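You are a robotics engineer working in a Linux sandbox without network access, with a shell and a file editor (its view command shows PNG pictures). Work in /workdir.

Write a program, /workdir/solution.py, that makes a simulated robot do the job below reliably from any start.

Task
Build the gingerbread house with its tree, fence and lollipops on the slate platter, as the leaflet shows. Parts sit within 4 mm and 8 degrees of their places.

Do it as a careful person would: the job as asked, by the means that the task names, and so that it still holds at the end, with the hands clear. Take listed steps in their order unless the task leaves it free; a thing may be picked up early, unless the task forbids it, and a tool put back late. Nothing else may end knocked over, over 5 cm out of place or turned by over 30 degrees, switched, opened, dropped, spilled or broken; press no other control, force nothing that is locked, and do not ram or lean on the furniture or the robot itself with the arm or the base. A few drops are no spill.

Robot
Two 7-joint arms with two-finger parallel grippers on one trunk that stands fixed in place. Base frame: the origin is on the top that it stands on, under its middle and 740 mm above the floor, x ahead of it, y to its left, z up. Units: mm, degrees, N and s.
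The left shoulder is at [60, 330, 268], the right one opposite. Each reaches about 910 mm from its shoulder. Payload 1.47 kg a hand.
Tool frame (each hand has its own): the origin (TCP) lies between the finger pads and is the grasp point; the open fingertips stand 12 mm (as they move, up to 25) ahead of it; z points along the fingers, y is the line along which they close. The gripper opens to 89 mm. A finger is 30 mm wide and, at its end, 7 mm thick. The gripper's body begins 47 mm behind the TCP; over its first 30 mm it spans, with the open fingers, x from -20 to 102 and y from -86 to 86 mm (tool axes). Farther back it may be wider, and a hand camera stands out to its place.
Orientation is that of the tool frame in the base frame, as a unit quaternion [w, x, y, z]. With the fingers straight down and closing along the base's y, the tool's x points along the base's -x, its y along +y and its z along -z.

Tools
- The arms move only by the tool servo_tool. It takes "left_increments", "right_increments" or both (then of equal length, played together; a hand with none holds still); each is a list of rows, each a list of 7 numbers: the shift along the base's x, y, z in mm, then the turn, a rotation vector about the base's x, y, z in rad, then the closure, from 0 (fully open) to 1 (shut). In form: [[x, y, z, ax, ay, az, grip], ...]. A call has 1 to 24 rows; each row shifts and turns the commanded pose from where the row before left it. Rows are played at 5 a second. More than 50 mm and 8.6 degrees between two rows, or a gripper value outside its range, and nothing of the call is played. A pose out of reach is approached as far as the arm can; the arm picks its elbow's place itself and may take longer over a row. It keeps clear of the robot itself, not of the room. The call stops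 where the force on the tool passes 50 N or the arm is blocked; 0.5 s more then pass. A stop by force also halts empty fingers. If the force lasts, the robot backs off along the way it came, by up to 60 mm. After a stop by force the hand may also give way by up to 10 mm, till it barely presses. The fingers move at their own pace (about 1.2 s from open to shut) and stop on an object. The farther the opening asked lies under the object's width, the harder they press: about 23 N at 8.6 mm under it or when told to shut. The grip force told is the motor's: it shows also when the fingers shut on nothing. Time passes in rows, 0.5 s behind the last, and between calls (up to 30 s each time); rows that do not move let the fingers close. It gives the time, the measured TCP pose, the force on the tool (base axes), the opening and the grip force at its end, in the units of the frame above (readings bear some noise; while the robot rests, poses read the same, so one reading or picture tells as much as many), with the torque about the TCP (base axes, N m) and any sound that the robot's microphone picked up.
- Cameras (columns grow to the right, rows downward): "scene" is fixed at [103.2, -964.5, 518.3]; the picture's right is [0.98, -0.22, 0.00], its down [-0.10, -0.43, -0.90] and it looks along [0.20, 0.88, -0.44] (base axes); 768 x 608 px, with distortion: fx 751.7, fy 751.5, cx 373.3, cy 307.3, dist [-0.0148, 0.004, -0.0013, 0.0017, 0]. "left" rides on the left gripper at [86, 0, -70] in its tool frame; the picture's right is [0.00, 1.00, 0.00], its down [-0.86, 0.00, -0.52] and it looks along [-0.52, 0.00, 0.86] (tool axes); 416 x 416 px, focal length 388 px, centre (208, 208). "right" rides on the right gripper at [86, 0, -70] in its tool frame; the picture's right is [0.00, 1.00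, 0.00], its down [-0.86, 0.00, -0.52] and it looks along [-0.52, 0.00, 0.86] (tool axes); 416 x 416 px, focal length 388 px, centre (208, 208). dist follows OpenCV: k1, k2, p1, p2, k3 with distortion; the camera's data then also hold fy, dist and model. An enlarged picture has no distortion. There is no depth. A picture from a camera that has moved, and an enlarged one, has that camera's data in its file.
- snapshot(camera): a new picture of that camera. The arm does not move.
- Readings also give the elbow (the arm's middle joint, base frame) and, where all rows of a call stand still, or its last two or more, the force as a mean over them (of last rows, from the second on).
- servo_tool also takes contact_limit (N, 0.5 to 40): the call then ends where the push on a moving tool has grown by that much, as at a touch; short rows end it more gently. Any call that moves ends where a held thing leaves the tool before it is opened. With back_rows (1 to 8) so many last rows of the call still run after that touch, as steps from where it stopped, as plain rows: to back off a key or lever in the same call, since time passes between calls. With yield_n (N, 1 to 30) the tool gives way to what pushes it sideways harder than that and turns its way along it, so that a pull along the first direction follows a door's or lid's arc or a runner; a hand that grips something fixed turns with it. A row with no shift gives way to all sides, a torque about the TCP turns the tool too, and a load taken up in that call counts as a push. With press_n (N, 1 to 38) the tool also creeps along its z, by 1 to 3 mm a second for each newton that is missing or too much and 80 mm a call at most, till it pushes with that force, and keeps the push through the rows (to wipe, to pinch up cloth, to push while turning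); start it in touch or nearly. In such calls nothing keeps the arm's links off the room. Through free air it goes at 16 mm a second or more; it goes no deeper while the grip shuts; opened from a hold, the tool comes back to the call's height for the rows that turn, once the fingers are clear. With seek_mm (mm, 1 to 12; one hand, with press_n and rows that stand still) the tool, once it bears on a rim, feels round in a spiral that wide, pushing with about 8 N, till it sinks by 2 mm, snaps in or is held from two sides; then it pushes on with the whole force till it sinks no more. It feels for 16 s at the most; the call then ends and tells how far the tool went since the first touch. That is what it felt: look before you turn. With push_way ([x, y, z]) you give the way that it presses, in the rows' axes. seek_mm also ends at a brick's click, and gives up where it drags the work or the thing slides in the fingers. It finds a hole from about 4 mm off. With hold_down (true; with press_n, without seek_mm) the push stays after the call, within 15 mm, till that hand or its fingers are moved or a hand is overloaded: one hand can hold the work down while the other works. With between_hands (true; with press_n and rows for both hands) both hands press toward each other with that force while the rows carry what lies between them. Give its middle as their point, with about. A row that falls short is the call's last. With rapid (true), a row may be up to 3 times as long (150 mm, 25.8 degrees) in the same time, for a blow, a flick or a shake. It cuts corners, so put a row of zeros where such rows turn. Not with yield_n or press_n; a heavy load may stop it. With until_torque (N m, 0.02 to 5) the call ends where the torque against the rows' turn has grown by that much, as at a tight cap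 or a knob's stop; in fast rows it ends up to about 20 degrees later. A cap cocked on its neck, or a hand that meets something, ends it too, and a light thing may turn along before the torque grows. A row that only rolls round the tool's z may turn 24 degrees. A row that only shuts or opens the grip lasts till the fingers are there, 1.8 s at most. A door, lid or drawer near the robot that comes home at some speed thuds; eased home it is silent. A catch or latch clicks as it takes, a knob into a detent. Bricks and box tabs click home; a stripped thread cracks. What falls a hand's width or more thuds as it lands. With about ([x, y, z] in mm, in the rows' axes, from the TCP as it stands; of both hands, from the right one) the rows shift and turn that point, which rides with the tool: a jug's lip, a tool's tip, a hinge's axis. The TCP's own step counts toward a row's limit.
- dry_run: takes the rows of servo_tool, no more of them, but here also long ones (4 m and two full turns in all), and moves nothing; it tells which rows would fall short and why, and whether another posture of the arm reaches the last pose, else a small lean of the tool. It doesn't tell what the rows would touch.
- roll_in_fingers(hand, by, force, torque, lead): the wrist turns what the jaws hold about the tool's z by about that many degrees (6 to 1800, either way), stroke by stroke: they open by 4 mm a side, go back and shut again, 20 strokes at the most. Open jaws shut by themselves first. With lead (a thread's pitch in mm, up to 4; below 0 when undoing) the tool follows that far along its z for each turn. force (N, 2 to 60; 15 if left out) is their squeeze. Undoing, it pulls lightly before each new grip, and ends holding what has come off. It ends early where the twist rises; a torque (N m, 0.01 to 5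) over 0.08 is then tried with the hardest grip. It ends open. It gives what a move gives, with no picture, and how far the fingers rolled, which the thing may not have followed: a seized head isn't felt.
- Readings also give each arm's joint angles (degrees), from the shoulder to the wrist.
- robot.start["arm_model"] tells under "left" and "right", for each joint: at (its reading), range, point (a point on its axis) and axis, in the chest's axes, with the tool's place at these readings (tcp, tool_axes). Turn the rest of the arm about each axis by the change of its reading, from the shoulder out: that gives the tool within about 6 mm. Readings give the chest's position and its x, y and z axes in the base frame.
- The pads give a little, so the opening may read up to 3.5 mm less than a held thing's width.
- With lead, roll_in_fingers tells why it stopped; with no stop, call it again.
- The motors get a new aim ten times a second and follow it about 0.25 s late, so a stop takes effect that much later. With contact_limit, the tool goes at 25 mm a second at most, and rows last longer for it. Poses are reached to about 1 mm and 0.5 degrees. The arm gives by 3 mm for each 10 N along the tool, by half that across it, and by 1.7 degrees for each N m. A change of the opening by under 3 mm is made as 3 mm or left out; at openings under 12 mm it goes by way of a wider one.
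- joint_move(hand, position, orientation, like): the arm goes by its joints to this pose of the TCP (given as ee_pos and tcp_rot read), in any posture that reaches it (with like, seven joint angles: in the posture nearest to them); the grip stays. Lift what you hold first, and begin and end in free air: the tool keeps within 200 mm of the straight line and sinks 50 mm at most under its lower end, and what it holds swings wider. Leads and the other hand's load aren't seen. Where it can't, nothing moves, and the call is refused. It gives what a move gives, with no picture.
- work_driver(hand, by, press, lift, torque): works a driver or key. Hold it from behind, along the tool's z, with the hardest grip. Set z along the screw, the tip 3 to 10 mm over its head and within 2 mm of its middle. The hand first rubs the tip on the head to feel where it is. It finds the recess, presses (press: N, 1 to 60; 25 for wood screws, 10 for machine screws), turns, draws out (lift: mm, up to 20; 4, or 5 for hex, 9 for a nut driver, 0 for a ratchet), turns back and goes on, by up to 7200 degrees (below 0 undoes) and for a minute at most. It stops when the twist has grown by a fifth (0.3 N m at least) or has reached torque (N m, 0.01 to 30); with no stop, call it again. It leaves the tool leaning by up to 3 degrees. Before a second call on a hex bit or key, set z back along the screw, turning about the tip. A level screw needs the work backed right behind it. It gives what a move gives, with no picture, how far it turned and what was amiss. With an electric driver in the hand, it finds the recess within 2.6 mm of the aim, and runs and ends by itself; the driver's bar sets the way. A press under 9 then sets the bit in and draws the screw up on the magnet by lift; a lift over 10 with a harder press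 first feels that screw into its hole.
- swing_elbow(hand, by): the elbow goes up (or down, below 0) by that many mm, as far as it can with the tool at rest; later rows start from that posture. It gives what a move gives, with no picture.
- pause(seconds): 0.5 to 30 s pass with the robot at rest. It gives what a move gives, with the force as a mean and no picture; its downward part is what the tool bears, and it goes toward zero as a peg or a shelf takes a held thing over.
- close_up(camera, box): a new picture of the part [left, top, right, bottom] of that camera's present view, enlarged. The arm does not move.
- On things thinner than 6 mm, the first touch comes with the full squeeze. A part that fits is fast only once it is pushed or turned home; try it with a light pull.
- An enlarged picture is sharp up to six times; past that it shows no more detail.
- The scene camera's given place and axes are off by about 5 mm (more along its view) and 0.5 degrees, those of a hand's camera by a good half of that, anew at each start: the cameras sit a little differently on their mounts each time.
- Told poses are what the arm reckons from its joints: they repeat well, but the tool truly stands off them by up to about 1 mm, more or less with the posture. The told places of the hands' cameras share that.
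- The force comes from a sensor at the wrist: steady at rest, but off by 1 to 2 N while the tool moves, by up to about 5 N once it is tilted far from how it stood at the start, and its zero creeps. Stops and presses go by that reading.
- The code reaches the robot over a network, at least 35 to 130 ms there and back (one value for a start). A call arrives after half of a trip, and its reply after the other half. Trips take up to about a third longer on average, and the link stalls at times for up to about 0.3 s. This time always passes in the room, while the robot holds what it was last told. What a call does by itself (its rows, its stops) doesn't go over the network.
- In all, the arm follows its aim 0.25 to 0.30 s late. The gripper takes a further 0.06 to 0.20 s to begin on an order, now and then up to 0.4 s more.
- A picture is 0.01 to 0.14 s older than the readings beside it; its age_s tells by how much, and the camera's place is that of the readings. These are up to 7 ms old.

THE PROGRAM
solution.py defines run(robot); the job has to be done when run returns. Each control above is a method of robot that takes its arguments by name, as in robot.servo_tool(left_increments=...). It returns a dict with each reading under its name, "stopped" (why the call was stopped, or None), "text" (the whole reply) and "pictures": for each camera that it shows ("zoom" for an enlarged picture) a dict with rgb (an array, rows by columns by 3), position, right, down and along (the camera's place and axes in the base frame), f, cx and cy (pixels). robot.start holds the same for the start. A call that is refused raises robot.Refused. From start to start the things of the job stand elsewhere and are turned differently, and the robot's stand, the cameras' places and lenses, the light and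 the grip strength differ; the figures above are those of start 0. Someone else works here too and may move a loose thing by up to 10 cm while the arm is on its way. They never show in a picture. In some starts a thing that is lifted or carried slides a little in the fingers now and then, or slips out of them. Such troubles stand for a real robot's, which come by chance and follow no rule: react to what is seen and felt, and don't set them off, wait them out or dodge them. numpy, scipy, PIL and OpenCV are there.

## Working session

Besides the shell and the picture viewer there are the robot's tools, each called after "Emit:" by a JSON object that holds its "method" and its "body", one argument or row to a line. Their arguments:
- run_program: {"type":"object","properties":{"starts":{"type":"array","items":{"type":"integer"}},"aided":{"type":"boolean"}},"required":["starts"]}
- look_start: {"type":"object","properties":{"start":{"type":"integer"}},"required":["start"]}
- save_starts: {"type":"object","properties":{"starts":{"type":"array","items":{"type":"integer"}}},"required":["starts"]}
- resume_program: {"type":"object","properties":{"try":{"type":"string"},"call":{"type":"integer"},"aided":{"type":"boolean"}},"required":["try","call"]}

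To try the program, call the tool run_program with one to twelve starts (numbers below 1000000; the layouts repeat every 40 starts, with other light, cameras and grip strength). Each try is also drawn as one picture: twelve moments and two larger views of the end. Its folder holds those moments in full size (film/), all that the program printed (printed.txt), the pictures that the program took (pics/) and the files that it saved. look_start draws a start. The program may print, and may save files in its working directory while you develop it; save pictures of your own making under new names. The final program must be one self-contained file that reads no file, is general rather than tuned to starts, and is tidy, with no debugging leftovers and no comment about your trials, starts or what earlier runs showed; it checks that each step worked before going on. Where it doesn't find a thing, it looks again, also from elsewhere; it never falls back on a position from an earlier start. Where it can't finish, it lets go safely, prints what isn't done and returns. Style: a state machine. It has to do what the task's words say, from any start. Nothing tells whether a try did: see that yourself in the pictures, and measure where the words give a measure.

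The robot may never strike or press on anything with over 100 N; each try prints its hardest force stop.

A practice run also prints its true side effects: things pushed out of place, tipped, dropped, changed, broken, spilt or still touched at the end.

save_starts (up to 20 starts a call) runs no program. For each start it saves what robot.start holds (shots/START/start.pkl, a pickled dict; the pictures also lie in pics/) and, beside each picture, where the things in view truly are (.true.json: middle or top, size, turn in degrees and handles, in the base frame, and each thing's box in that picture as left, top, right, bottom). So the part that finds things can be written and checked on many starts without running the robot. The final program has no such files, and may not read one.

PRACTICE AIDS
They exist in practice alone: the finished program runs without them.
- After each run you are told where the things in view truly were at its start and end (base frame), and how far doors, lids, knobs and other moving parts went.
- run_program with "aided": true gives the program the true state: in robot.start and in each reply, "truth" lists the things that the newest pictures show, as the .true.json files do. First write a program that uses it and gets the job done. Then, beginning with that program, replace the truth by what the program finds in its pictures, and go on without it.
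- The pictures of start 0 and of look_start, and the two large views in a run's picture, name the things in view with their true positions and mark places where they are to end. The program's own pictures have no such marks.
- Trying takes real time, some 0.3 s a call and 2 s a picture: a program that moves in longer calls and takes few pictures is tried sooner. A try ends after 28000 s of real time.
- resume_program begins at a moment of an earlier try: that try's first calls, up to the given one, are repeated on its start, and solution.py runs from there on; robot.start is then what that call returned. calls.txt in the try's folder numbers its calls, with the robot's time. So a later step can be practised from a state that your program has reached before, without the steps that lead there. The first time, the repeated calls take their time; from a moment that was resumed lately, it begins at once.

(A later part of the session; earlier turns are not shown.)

```bash
cd /workdir; cat dev/src/02_parts.py; cat dev/x/dev.py
```

```text
# ----------------------------------------------------------------------------- solids
# A solid gives distance(points), negative inside, and its edges. An edge sample is a row of
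# centre, tangent, mean normal, cosine of the normals' spread and the radius it is rounded by.


def edge(centre, tangent, normal, spread, radius):
    return [*centre, *unit(tangent), *unit(normal), np.cos(np.radians(spread)), radius]


def along_line(a, b, step):
    count = max(1, int(round(np.linalg.norm(b - a) / step)))
    return [a + (b - a) * (i + 0.5) / count for i in range(count)]


class Block:
    """A box with rounded edges; a ball or a rod where the rounding takes up its size."""

    def __init__(self, centre, size, radius=0.0, colour=None):
        self.centre, self.radius, self.colour = np.array(centre, float), radius, colour
        self.core = np.maximum(np.array(size) / 2 - radius, 0)
        self.bounds = [self.centre - self.core - radius, self.centre + self.core + radius]

    def distance(self, points):
        d = np.abs(points - self.centre) - self.core
        return np.linalg.norm(np.maximum(d, 0), axis=-1) + np.minimum(d.max(-1), 0) - self.radius

    def edges(self):
        rows = []
        for i in np.flatnonzero(self.core > 0.5):
            t, u, v = np.roll(np.eye(3), -i, axis=0)
            for su, sv in itertools.product((-1, 1), repeat=2):
                middle = self.centre + self.core * (su * u + sv * v)
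                for c in along_line(middle - self.core * t, middle + self.core * t, 2.5):
                    rows.append(edge(c, t, su * u + sv * v, 45, self.radius))
        if not self.core.any():
            for t in np.random.default_rng(0).normal(size=(30, 3)):
                rows.append(edge(self.centre, t, Z, 180, self.radius))
        return rows


class Turned:
    """A solid of revolution about z, given by (height, radius) pairs from below."""

    def __init__(self, profile, colour=None, place=np.eye(4)):
        self.heights, self.radii = np.array(profile, float).T
        self.colour, self.place = colour, place
        sides = (-self.radii.max(), self.radii.max())
        self.bounds = apply(place, list(itertools.product(sides, sides, self.heights)))

    def distance(self, points):
        p = apply(inverse(self.place), points)
        across = np.hypot(p[..., 0], p[..., 1]) - np.interp(p[..., 2], self.heights, self.radii)
        up = np.maximum(self.heights[0] - p[..., 2], p[..., 2] - self.heights[-1])
        inside = np.minimum(np.maximum(across, up), 0)
        return np.hypot(np.maximum(across, 0), np.maximum(up, 0)) + inside

    def edges(self):
        rows = []
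        turning = self.place[:3, :3]
        for c in along_line(self.heights[0] * Z, self.heights[-1] * Z, 2.0):
            radius = np.interp(c[2], self.heights, self.radii)
            rows.append(edge(apply(self.place, c), turning @ Z, Z, 180, radius))
        slopes = [-90, *np.degrees(np.arctan2(-np.diff(self.radii), np.diff(self.heights))), 90]
        for height, radius, below, above in zip(self.heights, self.radii, slopes, slopes[1:]):
            slope = np.radians(below + above) / 2
            for out in map(heading, range(0, 360, 40 if radius < 4 else 20)):
                rows.append(edge(apply(self.place, radius * out + height * Z), turning @ np.cross(Z, out),
                                 turning @ (out * np.cos(slope) + Z * np.sin(slope)), (above - below) / 2, 0))
        return rows


class Biscuit:
    """A flat shape in the x-z plane, given by the half of its outline on the +x side."""

    HALF_THICKNESS, BEVEL, CELL, BORDER = 3.0, 0.7, 0.25, 12.0
    colour = "biscuit"

    def __init__(self, half):
        self.outline = np.array(half + [(-x, z) for x, z in half[::-1] if x > 0], float)
        self.bounds = [(x, y, z) for x, z in self.outline for y in (-self.HALF_THICKNESS, self.HALF_THICKNESS)]
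        self.low = self.outline.min(0) - self.BORDER
        self.high = self.outline.max(0) + self.BORDER
        columns, rows = np.round((self.high - self.low) / self.CELL).astype(int) + 1
        inside = np.zeros((rows, columns), np.uint8)
        cv2.fillPoly(inside, [np.round((self.outline - self.low) / self.CELL).astype(np.int32)], 1)
        self.field = self.CELL * (cv2.distanceTransform(1 - inside, cv2.DIST_L2, 5)
                                  - cv2.distanceTransform(inside, cv2.DIST_L2, 5))

    def flat_distance(self, xz):
        near = np.clip(xz, self.low, self.high)
        cell = ((near - self.low) / self.CELL + 0.5).astype(int)
        beyond = xz - near
        return self.field[cell[..., 1], cell[..., 0]] + np.hypot(beyond[..., 0], beyond[..., 1])

    def distance(self, points):
        flat = self.flat_distance(points[..., ::2])
        off = np.abs(points[..., 1]) - self.HALF_THICKNESS
        inside = np.minimum(np.maximum(flat, off), 0)
        return np.hypot(np.maximum(flat, 0), np.maximum(off, 0)) + inside

    def edges(self):
        corners = np.insert(self.outline, 1, 0, axis=1)
        ways = unit(np.roll(corners, -1, axis=0) - corners)
        outs = np.cross(Y, ways)
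        depth = self.HALF_THICKNESS - self.BEVEL
        rows = []
        for i, (a, t, out) in enumerate(zip(corners, ways, outs)):
            for c in along_line(a, corners[(i + 1) % len(corners)], 2.5):
                for side in (-Y, Y):
                    rows.append(edge(c - self.BEVEL * out + depth * side, t, out + side, 45, self.BEVEL))
            if dot(ways[i - 1], out) > 0.1:
                middle, spread = unit(out + outs[i - 1]), angle_between(out, outs[i - 1]) / 2
                c = a - middle * self.BEVEL / np.cos(np.radians(min(spread, 60)))
                rows += [edge(c + y * Y, Y, middle, spread, self.BEVEL) for y in (-1.5, 0, 1.5)]
        return rows


class Model:
    """The solids of one thing in its own frame."""

    def __init__(self, *solids):
        self.solids = solids
        bounds = np.vstack([solid.bounds for solid in solids])
        self.low, self.high = bounds.min(0), bounds.max(0)
        self.edges = {}
        for solid in solids:
            if solid.colour:
                self.edges[solid.colour] = np.array([*self.edges.get(solid.colour, []), *solid.edges()])

    def distance(self, points):
        return np.min([solid.distance(points) for solid in self.solids], axis=0)

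    def filling(self, colour, count):
        """Points spread through the solids of one colour."""
        points = np.random.default_rng(0).uniform(self.low, self.high, (12 * count, 3))
        inside = np.min([solid.distance(points) for solid in self.solids if solid.colour == colour], axis=0) < 0
        return points[inside][:count]

    def spheres(self):
        """Spheres (x, y, z, radius) that trace the thing while it is carried."""
        rows = np.vstack(list(self.edges.values()))
        rows = rows[::max(1, len(rows) // 60)]
        return np.column_stack([rows[:, :3], rows[:, 10]])


# ----------------------------------------------------------------------------- the things

SLATE_TOP = 12.0
RACK_FLOOR = 8.0
RACK_PITCH = 38.0
ROOF_PITCH = 35.0
BALL_RADIUS = 9.5
STEM_LENGTH = 42.5
HOUSE = np.array([18.0, 45.0, SLATE_TOP])
TREE = np.array([35.0, -78.4, SLATE_TOP])
FENCE = np.array([-52.1, -75.2, SLATE_TOP])
MOUNDS = [np.array([-64.0, y, SLATE_TOP]) for y in (85.0, 5.0)]
MOUND_HEIGHT = 12.0


def icing():
    """The piped beads: a channel and two end stops for each biscuit that stands on the slate."""
    def bead(at, dx, dy, size_x, size_y):
        return Block(at + (dx, dy, 3.2), (size_x, size_y, 6.9), 3.0, "icing")

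    beads = []
    for s in (-1, 1):
        for wall in (HOUSE + 36 * Y, HOUSE - 36 * Y):
            beads += [bead(wall, 0, 6.7 * s, 54.5, 6.9), bead(wall, 54.0 * s, 0, 6.9, 14.3)]
        beads += [bead(FENCE, 6.7 * s, 0, 6.9, 60.4), bead(FENCE, 0, 39.0 * s, 14.3, 6.9)]
        beads += [bead(TREE, 6.7 * s, y, 6.9, 16.1) for y in (-16, 16)]
        beads.append(bead(TREE, 0, 32.0 * s, 14.3, 6.9))
    return beads


def rack(channels, *others):
    rails = [Block((RACK_PITCH * (1.5 - i) + 7 * s, 0, 12.5), (6, 114, 9)) for i in range(channels) for s in (-1, 1)]
    return Model(Block((0, 0, RACK_FLOOR / 2), (145, 124, RACK_FLOOR), 0.5, "wood"), *rails, *others)


GABLE = [(30.6, 0), (32.4, 4), (32.4, 29), (39.6, 29), (39.6, 4), (41.4, 0), (50, 0), (50, 37),
         (51.3, 42), (59.2, 53.3), (54.2, 56.9), (49.9, 52.3), (0, 87)]
BRANCHES = [(28, 0), (28, 8), (18, 24), (22.5, 24), (13, 43), (16.7, 43)]
STRIPES = [-50, *np.linspace(-44.55, 44.55, 12), 50]
GUMDROP = Turned([(3, 8), (13, 7.8), (18, 4.5)], "gumdrop", turn(X, -90))

MODELS = {
    "platter": Model(Block((0, 0, SLATE_TOP / 2), (170.6, 250.6, SLATE_TOP), 1.5, "slate"), *icing(),
                     *[Turned([(0, 11.2), (7, 10.5), (MOUND_HEIGHT, 7.5)], "icing", shift(*m)) for m in MOUNDS]),
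    "wall rack": rack(4),
    "garden rack": rack(3, Block((-57, 0, 15.5), (20, 72, 15))),
    "stick rest": Model(Block((0, 0, 3), (80, 26, 6)), *[Block((x, 0, 6), (10, 26, 12)) for x in (-30, 30)]),
    "wall": Model(Biscuit([(50, 0), (50, 56), (41.4, 56), (39.6, 52), (39.6, 27), (32.4, 27), (32.4, 52),
                           (30.6, 56)])),
    "door gable": Model(Biscuit([(6, 36.5), (11, 28.4), (11, 0)] + GABLE)),
    "back gable": Model(Biscuit(GABLE)),
    "forked tree": Model(Biscuit(BRANCHES + [(9.4, 58), (5.5, 58), (3.7, 54), (3.7, 29)])),
    "pointed tree": Model(Biscuit([(3.7, 31), (3.7, 4), (5.5, 0)] + BRANCHES + [(1.6, 74)])),
    "fence": Model(Biscuit([(35, 0), (35, 28), (28, 35), (21, 28), (14, 35), (7, 28), (0, 35)])),
    "roof": Model(Biscuit([(54, -29.5), (54, 29.5)]), GUMDROP),
    "candy stick": Model(*[Turned([(a, 6), (b, 6)], colour)
                           for a, b, colour in zip(STRIPES, STRIPES[1:], itertools.cycle(("white", "candy")))]),
    "lollipop": Model(Block((0, 0, 0), [2 * BALL_RADIUS] * 3, BALL_RADIUS, "candy"),
                      Turned([(-STEM_LENGTH, 1.0), (2 - STEM_LENGTH, 2.25), (-BALL_RADIUS, 2.25)], "white")),
    "leaflet": Model(Block((0, 0, 163), (2, 420, 326), 0.0, "paper")),
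    "trunk": Model(Turned([(0, 48), (85, 48)]), Block((-28, 0, 97), (196, 52, 28)),
                   Turned([(0, 20), (900, 20)], None, shift(-10, 0, 105) @ turn(Y, -17))),
    "arm foot": Model(Turned([(0, 64), (12, 64)])),
    "finger": Model(Block((0, 3.6, -23), (31, 8, 47)), Block((0, 9, -36), (20, 10, 48))),
}


def roof_place(side):
    """The roof panel on the left (1) or right (-1) slope, its eave near the gables' hooks."""
    return shift(*(HOUSE + 87 * Z)) @ turn(X, -side * ROOF_PITCH) @ shift(0, side * 31.0, 3) @ turn(X, 90)


ACROSS = turn(Z, 90)
FLIPS = [np.eye(4), turn(Z, 180)]

# How the kit is packed: the biscuits of each rack, channel by channel.
PACKING = {"wall rack": ["back gable", "door gable", "wall", "wall"],
           "garden rack": ["pointed tree", "forked tree", "fence"]}
CHANNELS = [shift(RACK_PITCH * (1.5 - i), 0, RACK_FLOOR) @ ACROSS for i in range(4)]


class Step:
    """A step of the leaflet: a kind of part, its pose on the platter and the height it is let down from."""

    def __init__(self, name, kind, pose, height):
        self.name, self.kind, self.pose, self.height = name, kind, pose, height


STEPS = [
    Step("right wall", "wall", shift(*(HOUSE - 36 * Y)), 13),
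    Step("left wall", "wall", shift(*(HOUSE + 36 * Y)), 13),
    Step("back gable", "back gable", shift(*(HOUSE + 36 * X)) @ ACROSS, 63),
    Step("door gable", "door gable", shift(*(HOUSE - 36 * X)) @ ACROSS, 63),
    Step("left roof", "roof", roof_place(1), 14),
    Step("right roof", "roof", roof_place(-1), 14),
    Step("candy stick", "candy stick", shift(*(HOUSE + 94.5 * Z)) @ turn(Y, 90), 14),
    Step("forked tree", "forked tree", shift(*TREE) @ ACROSS, 13),
    Step("pointed tree", "pointed tree", shift(*TREE), 65),
    Step("fence", "fence", shift(*FENCE) @ ACROSS, 13),
    Step("left lollipop", "lollipop", shift(*(MOUNDS[0] + STEM_LENGTH * Z)), 19),
    Step("right lollipop", "lollipop", shift(*(MOUNDS[1] + STEM_LENGTH * Z)), 19),
]
KIT = collections.Counter(step.kind for step in STEPS)
import pickle, time, sys
class Rec:
    def __init__(s,robot): s._r=robot; s.start=robot.start; s.Refused=robot.Refused; s.calls=[]; s.last=None; s.time=0
    def __getattr__(s,n):
        f=getattr(s._r,n)
        def g(**a):
            try: r=f(**a)
            except s.Refused as e: s.calls.append((n,a,str(e))); note('REFUSED',n,str(e)[:150]); raise
            s.calls.append((n,a,{k:v for k,v in r.items() if k not in('pictures','truth')})); s.last=r; s.time=r.get('time',s.time)
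            if r.get('stopped') and 'contact_limit' not in a: note('STOPPED',n,r['stopped'][:150])
            return r
        return g
LOG=[]; FITS=[]; NOTES=[]; B=None
def note(*a): NOTES.append('%4d %4.0f '%(len(B.rig.robot.calls),B.rig.robot.time)+' '.join(str(x) for x in a))
_print=print
def print(*a,**k): note('PRINT',*a); _print(*a,**k)
np.set_printoptions(precision=1,suppress=True,linewidth=200)
_picture=Table.picture
def picture(s,arm,*a,**k):
    v=_picture(s,arm,*a,**k); r=s.rig.robot.last; A=s.rig.arms
    v.i=len(LOG)
    LOG.append(dict(name=B.state+' '+(B.step.name if B.step else ''),side=arm.side,picture=next(iter(r['pictures'].values())),truth=r.get('truth'),call=len(s.rig.robot.calls),
        tools={k:a.tool for k,a in A.items()},joints={k:a.joints for k,a in A.items()},openings={k:a.opening for k,a in A.items()},corr={k:a.correction for k,a in A.items()},
        bare=s.bare_spots,things=[(t.kind,t.pose.copy(),t.step and t.step.name) for t in s.things],held={k:(None if a.held is None else s.things.index(a.held),a.grip) for k,a in A.items()}))
    return v
Table.picture=picture
_fit=Fit.__init__
def fit_init(s,views,doubts,things,*a,**k):
    before=[t.pose for t in doubts]; _fit(s,views,doubts,things,*a,**k)
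    fn=sys._getframe(1).f_code.co_name
    if fn in('settle','best_fit','find_fallen'): s.before=before; return
    logfit(s,before)
def logfit(s,before,tag=''):
    views,doubts=s.views,s.doubts
    FITS.append(dict(state=B.state,views=[v.i for v in views],poses=[v.pose for v in views],things=[(t.kind,t.pose.copy()) for t in s.things],n=len(doubts),before=before,match=list(s.match.values())))
    out=[]
    for t,b in zip(doubts,before):
        ax=doubts[t].axes
        out.append('%s m%.2f/%d %s %s'%(t.kind[:7],s.match[t],s.seen[t],(t.middle-Thing(t.kind,b).middle)@ax,np.degrees(rotation_vector(b,t.pose))@ax) if t.kind!='platter' else 'P m%.2f/%d %s'%(s.match[t],s.seen[t],(t.pose-b)[:2,3]))
    note('   fit#%d'%(len(FITS)-1),[v.i for v in views][-4:],' | '.join(out),tag)
Fit.__init__=fit_init
_bf=best_fit
def best_fit(views,doubts,things,part,guesses):
    before=[t.pose for t in doubts]; f=_bf(views,doubts,things,part,guesses)
    if B.state not in('search','inspect','survey') or f.seen[part]>40 and (f.match[part]<0.5 or B.state=='inspect'): logfit(f,before,'misfit %.1f %.1f'%misfit(part,B.goal(part.step)) if part.step else '')
    return f
_as=aim_stem
def aim_stem(views,l,ways,things,*a):
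    b=l.pose[:3,2].copy(); r=_as(views,l,ways,things,*a)
    if len(ways)<900: note('   stem margin %.1f turned %.1f'%(r,angle_between(b,l.pose[:3,2])))
    return r
_ff=find_fallen
def find_fallen(views,kind,known,region):
    t0=time.process_time(); p=_ff(views,kind,known,region)
    FITS.append(dict(state='fallen',kind=kind,region=region,views=[v.i for v in views],poses=[v.pose for v in views],things=[(t.kind,t.pose.copy()) for t in ([p] if p else [])+known],n=int(p is not None)))
    note('   fallen#%d'%(len(FITS)-1),kind,p and (p.middle,p.pose[:3,1],p.pose[:3,2]),'cpu %.0f'%(time.process_time()-t0)); return p
def wrap(name):
    f=getattr(Builder,name)
    def g(s):
        s.state=name; t0=time.process_time(); plan=s.plan
        if name in('approach',): note('==',s.step.name,s.plan.arm.side,'cost %.1f'%s.plan.cost,'width %.0f'%s.plan.grasp.width,'HANDOVER' if s.plan.then else '' if s.plan.landing.ghost.base else 'RELAY')
        try: return f(s)
        finally:
            x=''
            if s.plan and name in('pick','hand_over','insert'): a=s.plan.arm; x='open %.1f squeeze %.1f'%(a.opening,a.squeeze)
            if plan and name in('insert','check'): x+=' misfit %.1f %.1f'%misfit(plan.part,plan.landing.ghost.pose)
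            if plan and name=='check' and plan.part.kind=='lollipop': x+=' TRUE tilt %s'%[t['tilt'] for t in LOG[-1]['truth'] or [] if 'lolli' in t['name']]
            dt=time.process_time()-t0
            if x or dt>8: note(name,x,'cpu %.0f'%dt)
    g.__name__=name
    setattr(Builder,name,g)
for n in [n for n,f in vars(Builder).items() if callable(f) and f.__code__.co_argcount==1 and n not in('run','measure','undone','review','plan_step')]: wrap(n)
def restore_builder(B,l):
    T=B.table; T.things=[Thing(k,p) for k,p,s in l['things']]; T.unseen=[]
    T.bare_spots=l.get('bare',np.array([[200,-100],[200,0]]))
    for t,(k,p,s) in zip(T.things,l['things']):
        t.step=next((x for x in STEPS if x.name==s),None)
        if t.step: t.ride(T.platter)
        elif k in KIT:
            for rk in PACKING:
                if k in PACKING[rk] and T.of(rk) and np.linalg.norm((p-T.of(rk)[0].pose)[:2,3])<65 and p[2,2]>0.9 and abs(p[2,3]-8)<2: t.ride(T.of(rk)[0])
    for s,a in B.rig.arms.items():
        a.correction,a.calibrated=l['corr'][s],True; a.closure=1-a.opening/89
        if l['held'][s][0] is not None:
            a.held,a.grip=T.things[l['held'][s][0]],l['held'][s][1]; a.held.ride(None); a.held.pose=a.tool@a.grip; a.closure=1-(a.opening-1.3)/89
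    for a in B.rig.arms.values(): a.floor=66
    B.step=next((x for x in STEPS if l['name'].endswith(x.name)),None)
def truth(name):
    return [t for t in B.rig.robot.last.get('truth') or [] if name in t['name']]
def run(robot):
    global B
    if 'RESUME' in globals():
        D=pickle.load(open('/workdir/runs/%s/log.pkl'%RESUME[0],'rb')); robot.start={**D['start'],**robot.start}
    robot=Rec(robot); B=Builder(robot); B.state=''
    if 'RESUME' in globals(): restore_builder(B,D['log'][RESUME[1]])
    try: experiment(B) if 'experiment' in globals() else B.run()
    finally:
        open('notes.txt','w').write('\n'.join(NOTES)+'\n')
        pickle.dump(dict(start=robot.start,log=LOG,fits=FITS,calls=robot.calls),open('log.pkl','wb'))
```

```bash
cd /workdir; cat dev/src/05_rig.py dev/src/07_fit.py; tail -45 runs/032_start16/notes.txt
```

```text
# ----------------------------------------------------------------------------- motion


class Trouble(Exception):
    """A step did not work."""


class NoWay(Trouble):
    """An arm can't get where it is to go."""


PARKED = {"left": shift(360, 380, 400) @ turn(Z, 170) @ POINTING_DOWN,
          "right": shift(300, -520, 400) @ turn(Z, 170) @ POINTING_DOWN}
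SLACK_GRIP = 1.0    # a lesser squeeze means that the fingers are empty
MAX_ROWS = 24


class Rig:
    """The robot's controls, with the state of both arms kept up to date."""

    def __init__(self, robot):
        self.robot = robot
        self.arms = {side: Arm(robot.start, side) for side in ("left", "right")}
        self.parking, self.parked_volume = {}, {}
        for side, arm in self.arms.items():
            options = arm.postures(PARKED[side])
            self.parking[side] = options[np.argmin(arm.awkwardness(options))]
            self.parked_volume[side] = arm.volume(hand_spheres(FULL_OPENING), self.parking[side])

    @property
    def holder(self):
        """The arm that holds a part, or None."""
        return next((arm for arm in self.arms.values() if arm.held is not None), None)

    def other(self, arm):
        return self.arms["left" if arm.side == "right" else "right"]

    def other_volume(self, arm, parked=False):
        other = self.other(arm)
        return self.parked_volume[other.side] if parked else other.volume(other.load())

    def call(self, control, **arguments):
        try:
            reply = getattr(self.robot, control)(**arguments)
        except self.robot.Refused as refusal:
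            raise NoWay(f"{control} was refused: {refusal}")
        for arm in self.arms.values():
            arm.read(reply)
        if self.holder and self.holder.squeeze < SLACK_GRIP:
            raise Trouble("the part has left the fingers")
        return reply["stopped"]

    def rest(self, seconds=0.8):
        self.call("pause", seconds=seconds)

    def jaws(self, arm, opening):
        arm.closure = float(np.clip(1 - opening / FULL_OPENING, 0, 1))
        self.call("servo_tool", **{arm.side + "_increments": [[0, 0, 0, 0, 0, 0, arm.closure]]})

    def glide(self, arm, tools, pace=25.0, **options):
        """Straight moves through tool poses, at most pace mm a row. Tells why it stopped, or None."""
        rows = []
        for a, b in zip([arm.tool, *tools], tools):
            distance, angle = gap(a, b)
            count = int(np.ceil(max(distance / pace, angle / 7.5, 1)))
            step = np.concatenate([b[:3, 3] - a[:3, 3], rotation_vector(a, b)]) / count
            rows += [step.tolist() + [arm.closure]] * count
        for first in range(0, len(rows), MAX_ROWS):
            stopped = self.call("servo_tool", **{arm.side + "_increments": rows[first:first + MAX_ROWS]}, **options)
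            if stopped:
                return stopped
        return None

    def move(self, arm, tools, pace=25.0):
        """Like glide, through free air."""
        stopped = self.glide(arm, tools, pace)
        if stopped or gap(arm.tool, tools[-1])[0] > 6:
            raise Trouble(f"the {arm.side} arm fell short: {stopped}")

    def swing(self, arm, posture):
        """A move by the joints, in halves where the tool would stray far from a straight line."""
        tips = np.array([arm.tool_at(q)[:3, 3] for q in np.linspace(arm.joints, posture, 9)])
        astray = np.linalg.norm(tips - np.linspace(tips[0], tips[-1], 9), axis=1).max()
        if astray > 120 or tips[:, 2].min() < min(tips[0, 2], tips[-1, 2]) - 25:
            self.swing(arm, (arm.joints + posture) / 2)
        tool = arm.tool_at(posture)
        x, y, z, w = Rotation.from_matrix(tool[:3, :3]).as_quat().tolist()
        stopped = self.call("joint_move", hand=arm.side, position=tool[:3, 3].tolist(),
                            orientation=[w, x, y, z], like=posture.tolist())
        if stopped:
            raise Trouble(f"the {arm.side} arm was stopped: {stopped}")

    def travel(self, arm, posture, things):
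        """Brings an arm to a posture, clear of everything."""
        for detour in range(4):
            route = plan_route(arm, posture, things, self.other_volume(arm), detour)
            if route is None:
                break
            try:
                for stop in route:
                    if arm.astray(stop) > 4:
                        self.swing(arm, stop)
                    if arm.astray(stop) > 45:
                        raise NoWay("the arm chose another posture")
                return
            except NoWay:
                continue
        arm.shunned.append(posture)
        raise NoWay(f"no free way for the {arm.side} arm")

    def park(self, arm, things):
        """Takes an arm out of the way; the other one goes first where it bars the way."""
        other = self.other(arm)
        if arm.astray(self.parking[arm.side]) > 45:
            try:
                self.travel(arm, self.parking[arm.side], things)
            except NoWay:
                self.travel(other, self.parking[other.side], things)
                self.travel(arm, self.parking[arm.side], things)


# ----------------------------------------------------------------------------- fitting models to views


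def ramp(value, zero, one):
    return np.clip((value - zero) / (one - zero), 0, 1)


def shades(rgb):
    """Brightness, redness and yellowness of colours, as logarithms."""
    r, g, b = np.moveaxis(np.log(rgb + 6), -1, 0)
    return (r + g + b) / 3, r - g, g - b


def boundary(colour, inner, outer):
    """How well two shades, just inside and just outside an outline, suit a thing of this colour."""
    (light, red, yellow), (light_out, red_out, yellow_out) = inner, outer
    if colour == "biscuit":
        return ramp(red, 0.42, 0.62) * ramp(red - red_out, 0.08, 0.35)
    if colour == "candy":
        return ramp(red, 0.65, 0.95) * ramp(red - red_out, 0.15, 0.5)
    if colour == "wood":
        return ramp(red, 0.12, 0.24) * ramp(red, 0.95, 0.75) * ramp(red + yellow - red_out - yellow_out, 0.03, 0.2)
    if colour == "gumdrop":
        return ramp(red, -0.15, -0.4) * ramp(red_out - red, 0.1, 0.4)
    if colour == "slate":
        return ramp(red + yellow, 0.35, 0.1) * ramp(light_out - light, 0.3, 0.8) * ramp(red_out + yellow_out, 0.0, 0.15)
    plain = ramp(np.abs(red) + np.abs(yellow), 0.55, 0.3)
    on_dark = plain * ramp(light - light_out, 0.15, 0.6)
    cooler = plain * ramp(red_out + yellow_out - red - yellow, 0.06, 0.22)
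    on_wood = cooler * ramp(light - light_out, -1.1, -0.6)
    shaded = 0.8 * ramp(np.abs(red) + np.abs(yellow), 0.85, 0.6) * ramp(light_out - light, 0.1, 0.3) \
        * ramp(light_out - light, 2.0, 1.4)
    return {"icing": on_dark, "paper": on_wood, "white": np.max([on_dark, on_wood, shaded], axis=0)}[colour]


def outline(edges, pose, eye):
    """The points of a model's edges that lie on its outline from an eye, and their outward normals."""
    centres = apply(pose, edges[:, :3])
    across = np.cross(edges[:, 3:6] @ pose[:3, :3].T, unit(eye - centres))
    facing = dot(unit(across), edges[:, 6:9] @ pose[:3, :3].T)
    sharp = np.linalg.norm(across, axis=1) > 0.25
    points, normals = [], []
    for sign in (-1, 1):
        keep = sharp & (sign * facing >= edges[:, 9] - 0.02)
        normals.append(sign * unit(across[keep]))
        points.append(centres[keep] + edges[keep, 10:] * normals[-1])
    return np.vstack(points), np.vstack(normals)


def open_outline(view, thing, colour, things):
    """The part of a thing's outline that a view shows against something of another colour."""
    eye = view.pose[:3, 3]
    points, normals = outline(thing.model.edges[colour], thing.pose, eye)
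    keep = view.frames(view.project(points), 6)
    points, normals = points[keep], normals[keep]
    beside = points + 0.8 * normals
    keep = ~hidden(eye, beside, things + view.fingers, view.robot)
    if colour == "biscuit":
        biscuits = [t for t in things if colour in t.model.edges]
        keep &= ~strikes(beside + 0.7 * normals, unit(beside - eye), np.full(len(points), 500.0), biscuits)
    return points[keep], normals[keep]


def edge_offsets(view, colour, points, normals, reach):
    """How far out along its normal each outline point is really seen, and how surely."""
    pixel = np.median(np.linalg.norm(points - view.pose[:3, 3], axis=1)) / view.f
    step = max(pixel / 2, 0.15)
    count = int(reach / step) + 5
    offsets = step * np.arange(-count, count + 1)
    line = view.colours(points[:, None] + offsets[:, None] * normals[:, None])
    inner, outer = (line[:, :-8] + line[:, 1:-7]) / 2, (line[:, 7:-1] + line[:, 8:]) / 2
    slope = np.maximum(dot(line[:, 5:-3] - line[:, 3:-5], unit(outer - inner)), 0)
    suits = boundary(colour, shades(inner), shades(outer))
    peaks = (slope[:, 1:-1] >= slope[:, :-2]) & (slope[:, 1:-1] > slope[:, 2:])
    nearness = np.exp(-0.5 * (offsets[5:-5] / reach) ** 2)
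    merit = peaks * suits[:, 1:-1] * slope[:, 1:-1] ** 0.3 * nearness
    rows, best = np.arange(len(points)), merit.argmax(1) + 1
    before, at, after = (slope[rows, best + i] for i in (-1, 0, 1))
    fraction = np.clip(0.5 * (after - before) / np.maximum(2 * at - before - after, 1e-6), -0.5, 0.5)
    return offsets[best + 4] + step * fraction, suits[rows, best] * (merit.max(1) > 0), pixel


def displaced(pose, centre, axes, change):
    """A pose shifted along and turned about axes through a centre."""
    rotation = Rotation.from_rotvec(axes @ change[3:]).as_matrix()
    return frame(rotation @ pose[:3, :3], centre + rotation @ (pose[:3, 3] - centre) + axes @ change[:3])


class Doubt:
    """How far a pose may be off, along and about axes through a centre (by default its origin).

    With colours, only the edges of these colours are to settle it.
    """

    def __init__(self, shifts, turns, axes=np.eye(3), centre=None, colours=None):
        self.axes, self.centre, self.colours = axes, centre, colours
        self.spread = np.concatenate([np.broadcast_to(shifts, 3), np.radians(np.broadcast_to(turns, 3))])

    def effect(self, points, normals, centre):
        return np.hstack([normals @ self.axes, np.cross(points - centre, normals) @ self.axes])


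RESTING = Doubt((8, 8, 0.2), (0.1, 0.1, 6))
FREE = Doubt(8, 12)
ARM_PLAY = Doubt(0.6, 0.1)
NO_PLAY = Doubt(0.01, 0.01)
MOUNT_PLAY = Doubt(2.5, 0.35)
GOOD_MATCH = 0.5
SURE_MATCH = 0.7


class Fit:
    """Moves the doubted things till their outlines meet the edges in the views.

    match: for each, the share of its open outline that met an edge; seen: that outline's point count.
    With calibrate, the cameras' mounts are corrected too.
    """

    def __init__(self, views, doubts, things, reach=6.0, play=ARM_PLAY, calibrate=False):
        self.views, self.doubts, self.play = views, doubts, play
        self.things = [*doubts, *(t for t in things if t not in doubts)]
        self.mounts = {view.arm: view.arm.correction for view in views}
        self.anchors = {thing: (thing.pose, thing.pose[:3, 3] if doubt.centre is None else doubt.centre)
                        for thing, doubt in doubts.items()}
        unknowns = {**doubts, **dict.fromkeys(views, play),
                    **dict.fromkeys(self.mounts, MOUNT_PLAY if calibrate else NO_PLAY)}
        self.slots = {key: slice(6 * i, 6 * i + 6) for i, key in enumerate(unknowns)}
        self.prior = np.concatenate([doubt.spread for doubt in unknowns.values()]) ** -2.0
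        self.change = np.zeros(len(self.prior))
        self.update()
        for span in (reach, reach, 0.6 * reach, 0.4 * reach, 1.5, 1.5):
            self.improve(max(span, 1.5))
        for view in views:
            if calibrate:
                view.arm.correction, view.arm.calibrated = self.mount(view.arm), True
            view.pose = view.told @ view.arm.correction

    def mount(self, arm):
        return self.mounts[arm] @ displaced(np.eye(4), np.zeros(3), np.eye(3), self.change[self.slots[arm]])

    def update(self):
        for thing, (pose, centre) in self.anchors.items():
            thing.pose = displaced(pose, centre, self.doubts[thing].axes, self.change[self.slots[thing]])
        for view in self.views:
            pose = view.told @ self.mount(view.arm)
            view.pose = displaced(pose, pose[:3, 3], np.eye(3), self.change[self.slots[view]])

    def improve(self, reach):
        """One round: finds the edges near the outlines and solves for the changes, robustly."""
        found = [(np.zeros((0, len(self.prior))), *np.zeros((4, 0)))]
        for view, (number, thing) in itertools.product(self.views, enumerate(self.doubts)):
            for colour in self.doubts[thing].colours or thing.model.edges:
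                points, normals = open_outline(view, thing, colour, self.things)
                if len(points):
                    offsets, sureness, pixel = edge_offsets(view, colour, points, normals, reach)
                    eye, effect = view.pose[:3, 3], np.zeros((len(points), len(self.prior)))
                    effect[:, self.slots[thing]] = self.doubts[thing].effect(points, normals, self.anchors[thing][1])
                    effect[:, self.slots[view]] = -self.play.effect(points, normals, eye)
                    effect[:, self.slots[view.arm]] = -Doubt(1, 1, view.pose[:3, :3]).effect(points, normals, eye)
                    found.append((effect, offsets, sureness, np.full(len(points), 0.35 + 0.4 * pixel),
                                  np.full(len(points), number)))
        effect, offsets, sureness, noise, owner = map(np.concatenate, zip(*found))
        step = np.zeros(len(self.prior))
        for tolerance in np.array([1.0, 0.5, 0.3, 0.2]) * reach:
            misses = (offsets - effect @ step) / np.maximum(noise, tolerance)
            weighted = effect.T * (sureness / (1 + misses ** 2) ** 2 / (2 * noise) ** 2)
            information = weighted @ effect + np.diag(self.prior)
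            step = np.linalg.solve(information, weighted @ offsets - self.prior * self.change)
        self.change += step
        self.update()
        met = (sureness > 0.2) & (np.abs(offsets - effect @ step) < 1.5 * noise)
        self.seen = {thing: int((owner == i).sum()) for i, thing in enumerate(self.doubts)}
        self.match = {thing: met[owner == i].sum() / (self.seen[thing] + 3) for i, thing in enumerate(self.doubts)}
        self.poses = {thing: thing.pose for thing in self.doubts}


def best_fit(views, doubts, things, part, guesses):
    """Fits the doubted things from several guesses at the part's pose; the best fit stays."""
    def merit(fit):
        return (fit.match[part] - 0.3) * fit.seen[part]

    before, best = {thing: thing.pose for thing in doubts}, None
    for guess in guesses:
        for thing, pose in {**before, part: guess}.items():
            thing.pose = pose
        fit = Fit(views, doubts, things)
        if best is None or merit(fit) > merit(best) + 3:
            best = fit
        if best.match[part] > SURE_MATCH:
            break
    for thing, pose in best.poses.items():
        thing.pose = pose
    return best


def stem_signs(view, points, across):
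    """How much the view looks like a lollipop's stem at points: plain, with an edge on either flank."""
    _, red, yellow = shades(view.colours(points))
    flanks = []
    for side in (-1, 1):
        inner, outer = (np.array(shades(view.colours(points + side * out * across))) for out in (1.75, 2.75))
        flanks.append(ramp(np.linalg.norm((inner - outer).T * (1, 2, 2), axis=-1).T, 0.08, 0.4))
    return ramp(np.abs(red) + np.abs(yellow), 1.0, 0.7) * np.minimum(*flanks) - 0.15


def aim_stem(views, lollipop, ways, things, trust=0.0):
    """Turns a lollipop about its ball till its stem lies the likeliest of the ways.

    Tells how many mm more of the stem the views show that way than any clearly different way.
    The way that it lay before is credited with trust mm.
    """
    ball, others = lollipop.pose[:3, 3], [thing for thing in things if thing is not lollipop]
    stems = ball + ways[:, None] * np.arange(BALL_RADIUS + 2, STEM_LENGTH - 1)[:, None]
    stem = -lollipop.pose[:3, 2]
    shown = trust * ramp(angle_between(ways, stem), 9, 3)
    for view in views:
        eye = view.pose[:3, 3]
        across = np.cross(ways, unit(eye - ball))
        screens = np.vstack([view.robot, (*ball, BALL_RADIUS)])
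        clear = ~hidden(eye, stems.reshape(-1, 3), others + view.fingers, screens).reshape(len(ways), -1)
        signs = clear * view.frames(view.project(stems)) * stem_signs(view, stems, unit(across)[:, None])
        shown += np.linalg.norm(across, axis=1) * signs.sum(1)
    alike = angle_between(ways, ways[np.argmax(shown)]) < 8
    best = unit((alike * np.exp(shown - shown.max())) @ ways)
    lollipop.pose = frame(turn(np.cross(stem, best), angle_between(stem, best))[:3, :3] @ lollipop.pose[:3, :3], ball)
    return shown.max() - shown[~alike].max(initial=0)


def fit_held(views, arm, doubts, things, trust=0.0):
    """Fits what a hand holds, which may have slid and swung between the pads. Tells whether that is sure."""
    part, pads = arm.held, arm.pads()
    axes, centre = pads[:3, :3], pads[:3, 3]
    slips = [np.eye(4), shift(z=7), shift(-7), shift(7)]
    if part.kind == "lollipop":
        doubt = Doubt((3, 1, 4), 0.01, axes, colours=["candy"])
    else:
        doubt = Doubt((3, 1, 4), (2, 5, 3), axes, centre)
        slips[1:1] = [turn(Y, -10), turn(Y, 10)]
        slips += [turn(Y, side * swing) for swing in (20, 32, 45, 60) for side in (-1, 1)]
    fit = best_fit(views, {**doubts, part: doubt}, things, part, [pads @ slip @ inverse(pads) @ part.pose for slip in slips])
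    if min(fit.match.values()) < GOOD_MATCH or part.kind != "lollipop":
        return min(fit.match.values()) >= GOOD_MATCH
    ways = [axes @ turn(Y, swing)[:3, :3] @ unit(side * Y - arm.grip[:3, 2])
            for swing in range(-45, 46) for side in np.linspace(-0.06, 0.06, 7)]
    return aim_stem(views, part, np.array(ways), things, trust) > 6
 553 1063    fit#75 [135, 136, 137, 138] garden  m0.85/425 [-0.6  0.6 -0. ] [-0.  -0.   0.1] 
 553 1063    fit#76 [135, 136, 137, 138] fence m0.45/48 [ 0.5 -0.1  0. ] [0.2 1.  0.4] misfit 0.9 1.5
 553 1063    fallen#77 lollipop None cpu 0
 586 1125    fit#78 [145, 146, 147, 148] P m0.54/98 [ 0.4 -0.6] 
 586 1125    fit#79 [145, 146, 147, 148] wall ra m0.96/434 [-0.6 -1.5 -0.1] [ 0. -0.  0.] 
 586 1125    fit#80 [145, 146, 147, 148] garden  m0.00/0 [0. 0. 0.] [0. 0. 0.] 
 586 1125    fallen#81 lollipop None cpu 8
 586 1125 search  cpu 16
 586 1125 PRINT right lollipop: no part is in sight and in reach
 599 1160    fit#82 [149, 150, 151, 152] P m0.60/433 [-0.3  0.8] 
 599 1160    fit#83 [149, 150, 151, 152] wall ra m0.00/0 [0. 0. 0.] [0. 0. 0.] 
 599 1160    fit#84 [149, 150, 151, 152] garden  m0.83/434 [-0.6  0.7 -0. ] [-0. -0. -0.] 
 599 1160    fit#85 [149, 150, 151, 152] fence m0.44/47 [0.4 0.  0.1] [0.1 1.  0.1] misfit 0.7 1.4
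 599 1160    fallen#86 lollipop None cpu 0
 620 1200 PRINT right lollipop: no part is in sight and in reach
 632 1226    fit#87 [159, 160, 161, 162] P m0.56/426 [-0.2  0.4] 
 632 1226    fit#88 [159, 160, 161, 162] wall ra m0.00/0 [0. 0. 0.] [0. 0. 0.] 
 632 1226    fit#89 [159, 160, 161, 162] garden  m0.81/437 [-1.   0.5 -0. ] [-0. -0. -0.] 
 632 1226    fit#90 [159, 160, 161, 162] fence m0.46/47 [ 0.5 -0.   0.1] [0.1 1.1 0.1] misfit 0.9 1.5
 632 1226 PRINT right lollipop: no part is in sight and in reach
 645 1254    fit#91 [163, 164, 165, 166] P m0.56/435 [0.1 0.2] 
 645 1254    fit#92 [163, 164, 165, 166] wall ra m0.00/0 [0. 0. 0.] [0. 0. 0.] 
 645 1254    fit#93 [163, 164, 165, 166] garden  m0.82/432 [-1.2  0.4 -0. ] [-0.  -0.   0.1] 
 645 1254    fit#94 [163, 164, 165, 166] fence m0.48/47 [0.2 0.  0.1] [0.2 0.7 0.5] misfit 0.6 1.3
 645 1254 PRINT right lollipop: no part is in sight and in reach
 658 1281    fit#95 [167, 168, 169, 170] P m0.55/426 [0.2 0.1] 
 658 1281    fit#96 [167, 168, 169, 170] wall ra m0.00/0 [0. 0. 0.] [0. 0. 0.] 
 658 1281    fit#97 [167, 168, 169, 170] garden  m0.85/431 [-0.5  0.6 -0. ] [-0. -0.  0.] 
 658 1281    fit#98 [167, 168, 169, 170] fence m0.46/47 [0.1 0.1 0. ] [-0.1  0.5  0.3] misfit 0.5 1.0
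 658 1281 PRINT right lollipop: no part is in sight and in reach
 671 1309    fit#99 [171, 172, 173, 174] P m0.57/435 [-0.1  0.2] 
 671 1309    fit#100 [171, 172, 173, 174] wall ra m0.00/0 [0. 0. 0.] [0. 0. 0.] 
 671 1309    fit#101 [171, 172, 173, 174] garden  m0.83/438 [-1.1  0.5 -0. ] [-0.  -0.   0.1] 
 671 1309    fit#102 [171, 172, 173, 174] fence m0.48/47 [0.2 0.  0. ] [-0.   0.8  0.1] misfit 0.6 1.2
 671 1309 PRINT right lollipop: no part is in sight and in reach
 684 1338    fit#103 [175, 176, 177, 178] P m0.59/432 [ 0. -0.] 
 684 1338    fit#104 [175, 176, 177, 178] wall ra m0.00/0 [0. 0. 0.] [0. 0. 0.] 
 684 1338    fit#105 [175, 176, 177, 178] garden  m0.83/436 [-0.6  0.7 -0. ] [-0.  -0.   0.1] 
 684 1338    fit#106 [175, 176, 177, 178] fence m0.44/47 [0.5 0.  0.1] [ 0.1  1.1 -0. ] misfit 0.8 1.4
 684 1338 PRINT right lollipop: no part is in sight and in reach
 697 1366    fit#107 [179, 180, 181, 182] P m0.55/431 [0.1 0.1] 
 697 1366    fit#108 [179, 180, 181, 182] wall ra m0.00/0 [0. 0. 0.] [0. 0. 0.] 
 697 1366    fit#109 [179, 180, 181, 182] garden  m0.79/427 [-1.1  0.4 -0. ] [-0. -0.  0.] 
 697 1366    fit#110 [179, 180, 181, 182] fence m0.35/51 [ 0.5 -0.1 -0. ] [ 0.3  1.1 -1.4] misfit 0.9 1.8
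 698 1369 PRINT Not done: right lollipop.
```

```bash
cd /workdir; grep -n "lollipop" -B1 -A3 runs/032_start16/notes.txt | sed -n 1,90p | cut -c1-220; cat dev/src/03_arm.py | sed -n 1,110p
```

```text
104- 424  778 choose  cpu 50
105: 424  778 == left lollipop right cost 2.3 width 19 RELAY
106- 429  816    fit#58 [112] lollipo m0.84/96 [0.5 0.5 0. ] [ 0.  -0.  -0.1] 
107- 432  822 pick open 18.4 squeeze 2.7 cpu 0
108: 440  834 == left lollipop left cost 1.8 width 19 
109- 446  844    fit#59 [113] lollipo m0.91/82 [0.6 0.5 0. ] [0.1 0.  0.6] 
110- 449  850 pick open 18.4 squeeze 3.1 cpu 0
111- 452  853 REFUSED joint_move it found no way there; nothing moved
--
124- 487  906 choose  cpu 31
125: 487  906 == right lollipop right cost 7.7 width 19 RELAY
126- 492  945    fit#65 [123] lollipo m0.62/95 [ 0.5 -0.1 -0. ] [0.1 0.1 0.9] 
127- 495  950 pick open 18.9 squeeze 3.2 cpu 0
128: 502  965 == right lollipop right cost 1.9 width 19 
129- 507  972    fit#66 [124] lollipo m0.00/82 [0. 0. 0.] [0. 0. 0.] 
130: 507  972 PRINT right lollipop: the part is not where it was
131- 520  998    fit#67 [125, 126, 127, 128] P m0.55/437 [-0.1  1.2] 
132- 520  998    fit#68 [125, 126, 127, 128] wall ra m0.00/0 [0. 0. 0.] [0. 0. 0.] 
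133- 520  998    fit#69 [125, 126, 127, 128] garden  m0.81/431 [-1.2  0.6 -0. ] [-0.  -0.   0.1] 
--
135- 520  998    fit#71 [125, 126, 127, 128] lollipo m0.02/371 [ 0.  -0.4 -0.2] [-0.1 -0.2  0.3] 
136: 520  998    fallen#72 lollipop None cpu 0
137: 541 1037 PRINT right lollipop: no part is in sight and in reach
138- 553 1063    fit#73 [135, 136, 137, 138] P m0.61/433 [-0.   0.8] 
139- 553 1063    fit#74 [135, 136, 137, 138] wall ra m0.00/0 [0. 0. 0.] [0. 0. 0.] 
140- 553 1063    fit#75 [135, 136, 137, 138] garden  m0.85/425 [-0.6  0.6 -0. ] [-0.  -0.   0.1] 
141- 553 1063    fit#76 [135, 136, 137, 138] fence m0.45/48 [ 0.5 -0.1  0. ] [0.2 1.  0.4] misfit 0.9 1.5
142: 553 1063    fallen#77 lollipop None cpu 0
143- 586 1125    fit#78 [145, 146, 147, 148] P m0.54/98 [ 0.4 -0.6] 
144- 586 1125    fit#79 [145, 146, 147, 148] wall ra m0.96/434 [-0.6 -1.5 -0.1] [ 0. -0.  0.] 
145- 586 1125    fit#80 [145, 146, 147, 148] garden  m0.00/0 [0. 0. 0.] [0. 0. 0.] 
146: 586 1125    fallen#81 lollipop None cpu 8
147- 586 1125 search  cpu 16
148: 586 1125 PRINT right lollipop: no part is in sight and in reach
149- 599 1160    fit#82 [149, 150, 151, 152] P m0.60/433 [-0.3  0.8] 
150- 599 1160    fit#83 [149, 150, 151, 152] wall ra m0.00/0 [0. 0. 0.] [0. 0. 0.] 
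151- 599 1160    fit#84 [149, 150, 151, 152] garden  m0.83/434 [-0.6  0.7 -0. ] [-0. -0. -0.] 
152- 599 1160    fit#85 [149, 150, 151, 152] fence m0.44/47 [0.4 0.  0.1] [0.1 1.  0.1] misfit 0.7 1.4
153: 599 1160    fallen#86 lollipop None cpu 0
154: 620 1200 PRINT right lollipop: no part is in sight and in reach
155- 632 1226    fit#87 [159, 160, 161, 162] P m0.56/426 [-0.2  0.4] 
156- 632 1226    fit#88 [159, 160, 161, 162] wall ra m0.00/0 [0. 0. 0.] [0. 0. 0.] 
157- 632 1226    fit#89 [159, 160, 161, 162] garden  m0.81/437 [-1.   0.5 -0. ] [-0. -0. -0.] 
158- 632 1226    fit#90 [159, 160, 161, 162] fence m0.46/47 [ 0.5 -0.   0.1] [0.1 1.1 0.1] misfit 0.9 1.5
159: 632 1226 PRINT right lollipop: no part is in sight and in reach
160- 645 1254    fit#91 [163, 164, 165, 166] P m0.56/435 [0.1 0.2] 
161- 645 1254    fit#92 [163, 164, 165, 166] wall ra m0.00/0 [0. 0. 0.] [0. 0. 0.] 
162- 645 1254    fit#93 [163, 164, 165, 166] garden  m0.82/432 [-1.2  0.4 -0. ] [-0.  -0.   0.1] 
163- 645 1254    fit#94 [163, 164, 165, 166] fence m0.48/47 [0.2 0.  0.1] [0.2 0.7 0.5] misfit 0.6 1.3
164: 645 1254 PRINT right lollipop: no part is in sight and in reach
165- 658 1281    fit#95 [167, 168, 169, 170] P m0.55/426 [0.2 0.1] 
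166- 658 1281    fit#96 [167, 168, 169, 170] wall ra m0.00/0 [0. 0. 0.] [0. 0. 0.] 
167- 658 1281    fit#97 [167, 168, 169, 170] garden  m0.85/431 [-0.5  0.6 -0. ] [-0. -0.  0.] 
168- 658 1281    fit#98 [167, 168, 169, 170] fence m0.46/47 [0.1 0.1 0. ] [-0.1  0.5  0.3] misfit 0.5 1.0
169: 658 1281 PRINT right lollipop: no part is in sight and in reach
170- 671 1309    fit#99 [171, 172, 173, 174] P m0.57/435 [-0.1  0.2] 
171- 671 1309    fit#100 [171, 172, 173, 174] wall ra m0.00/0 [0. 0. 0.] [0. 0. 0.] 
172- 671 1309    fit#101 [171, 172, 173, 174] garden  m0.83/438 [-1.1  0.5 -0. ] [-0.  -0.   0.1] 
173- 671 1309    fit#102 [171, 172, 173, 174] fence m0.48/47 [0.2 0.  0. ] [-0.   0.8  0.1] misfit 0.6 1.2
174: 671 1309 PRINT right lollipop: no part is in sight and in reach
175- 684 1338    fit#103 [175, 176, 177, 178] P m0.59/432 [ 0. -0.] 
176- 684 1338    fit#104 [175, 176, 177, 178] wall ra m0.00/0 [0. 0. 0.] [0. 0. 0.] 
177- 684 1338    fit#105 [175, 176, 177, 178] garden  m0.83/436 [-0.6  0.7 -0. ] [-0.  -0.   0.1] 
178- 684 1338    fit#106 [175, 176, 177, 178] fence m0.44/47 [0.5 0.  0.1] [ 0.1  1.1 -0. ] misfit 0.8 1.4
179: 684 1338 PRINT right lollipop: no part is in sight and in reach
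180- 697 1366    fit#107 [179, 180, 181, 182] P m0.55/431 [0.1 0.1] 
181- 697 1366    fit#108 [179, 180, 181, 182] wall ra m0.00/0 [0. 0. 0.] [0. 0. 0.] 
182- 697 1366    fit#109 [179, 180, 181, 182] garden  m0.79/427 [-1.1  0.4 -0. ] [-0. -0.  0.] 
183- 697 1366    fit#110 [179, 180, 181, 182] fence m0.35/51 [ 0.5 -0.1 -0. ] [ 0.3  1.1 -1.4] misfit 0.9 1.8
184: 698 1369 PRINT Not done: right lollipop.
# ----------------------------------------------------------------------------- the arms

FULL_OPENING = 89.0
TALLEST_THING, TALLEST_CLUTTER = 110.0, 46.0
POINTING_DOWN = turn(Y, 180)
CAMERA_MOUNT = shift(86, 0, -70) @ turn(Y, -31.2) @ turn(Z, 90)


def tip_reach(opening):
    """How far the fingertips stand ahead of the TCP."""
    return np.sqrt(55.0 ** 2 - (opening / 2 - 8.5) ** 2) - 30.05


def hand_spheres(opening):
    """Spheres (x, y, z, radius) in the tool frame that fill the hand; the fingers come first."""
    half, tip = opening / 2, tip_reach(opening)
    rows = []
    for s in (-1, 1):
        rows += [(x, s * (half + 3.5), tip - z, 3.5) for x in (-11.5, -4, 4, 11.5) for z in (3.5, 10.5)]
        rows += [(x, s * (half + 6.5), tip - z, 6.5) for x in (-8.5, 0, 8.5) for z in (18, 28, 38)]
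    for s in (-1, 1):
        rows += [(x, s * (half + y), tip - z, 8) for x in (-7, 7) for y, z in ((10, 45), (24, 60))]
        rows += [(0, s * (0.8 * half + 43), -45 - 0.4 * half, 12)]
        rows += [(0, s * 27, -67, 26), (0, s * 22, -100, 31), (0, s * 12, -132, 38)]
    rows += [(0, 0, -67, 26), (0, 0, -170, 43), (0, 0, -210, 43), (0, 0, -250, 45)]
    rows += [(-46, 0, -103, 25), (62, 0, -107, 10), (93, 0, -82, 23)]
    return np.array(rows, float)


FINGER_SPHERES = 34


def place_spheres(pose, spheres):
    return np.column_stack([apply(pose, spheres[:, :3]), spheres[:, 3]])


def lowest(spheres):
    return (spheres[..., 2] - spheres[..., 3]).min(-1)


def sphere_gap(a, b):
    """The least gap between two sets of spheres, for each leading index of a."""
    d = np.linalg.norm(a[..., :, None, :3] - b[..., None, :, :3], axis=-1)
    return (d - a[..., :, None, 3] - b[..., None, :, 3]).min((-1, -2))


class Arm:
    """Kinematics and state of one arm."""

    def __init__(self, start, side):
        model = start["arm_model"][side]
        chest = frame(np.array(start["chest axes"]).T, start["chest position"])
        self.side = side
        self.zero = np.array(model["at"], float)
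        self.limits = np.array(model["range"], float)
        self.limits[1, 0] = -75            # the upper arm is not to lean far back
        self.limits[5, 0] = 8              # nor the wrist to straighten and flip over
        self.points = apply(chest, model["point"])
        self.axes = unit(np.array(model["axis"]) @ chest[:3, :3].T)
        self.rest = chest @ frame(Rotation.from_matrix(np.array(model["tool_axes"]).T).as_matrix(), model["tcp"])
        self.shoulder = self.points[0]
        shoulder, _, top, elbow, wrist = self.points[:5]
        back = self.axes[4] * np.sign(dot(self.axes[4], elbow - wrist))
        self.body = [(1, shoulder + s * 40 * self.axes[1], 54) for s in (-1, 1)]
        self.body += [(2, shoulder + (top - shoulder) * k, 56) for k in (0.25, 0.5, 0.75)]
        self.body += [(2, elbow + s * 35 * self.axes[3], 54) for s in (-1, 1)]
        self.body += [(3, wrist + back * d, r) for d, r in ((310, 52), (240, 50), (170, 46), (100, 46))]
        self.body += [(4, wrist + s * 25 * self.axes[5], 46) for s in (-1, 1)]
        self.column = np.array([(*shoulder[:2], z, 54) for z in range(0, 270, 30)], float)
        self.correction = np.eye(4)        # the true camera in the frame of the told one
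        self.calibrated = False
        self.closure = 0.0
        self.floor = TALLEST_THING + 20    # the hand travels over this height, where it can
        self.shunned = []                  # postures that led to trouble
        self.held = None                   # the thing in the fingers
        self.grip = None                   # and its pose in the tool frame
        self.read(start)

    def read(self, reply):
        w, x, y, z = reply[self.side + "_tcp_rot"]
        self.tool = frame(Rotation.from_quat([x, y, z, w]).as_matrix(), reply[self.side + "_ee_pos"])
        self.joints = np.array(reply[self.side + "_joint angles"], float)
        self.opening = float(np.clip(reply[self.side + "_width"], 0, FULL_OPENING))
        self.squeeze = reply[self.side + "_finger_force"]
        if self.held is not None:
            self.held.pose = self.tool @ self.grip

    def hold(self, thing):
        """Notes that a thing is in the fingers, at its present pose."""
        thing.ride(None)
        self.held, self.grip = thing, inverse(self.tool) @ thing.pose

    def pads(self):
        """The tool's axes between the ends of the finger pads."""
        return self.tool @ shift(z=tip_reach(self.opening) - 8)

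    def links(self, postures):
        """How each of the seven links is displaced from the model's posture."""
        pose, out = np.tile(np.eye(4), (len(postures), 1, 1)), []
        for i in range(7):
            step = np.tile(np.eye(4), (len(postures), 1, 1))
            step[:, :3, :3] = spin(self.axes[i], np.radians(postures[:, i] - self.zero[i]))
            step[:, :3, 3] = self.points[i] - step[:, :3, :3] @ self.points[i]
            pose = pose @ step
            out.append(pose)
        return out

    def tool_at(self, posture):
        return self.links(posture[None])[6][0] @ self.rest
```

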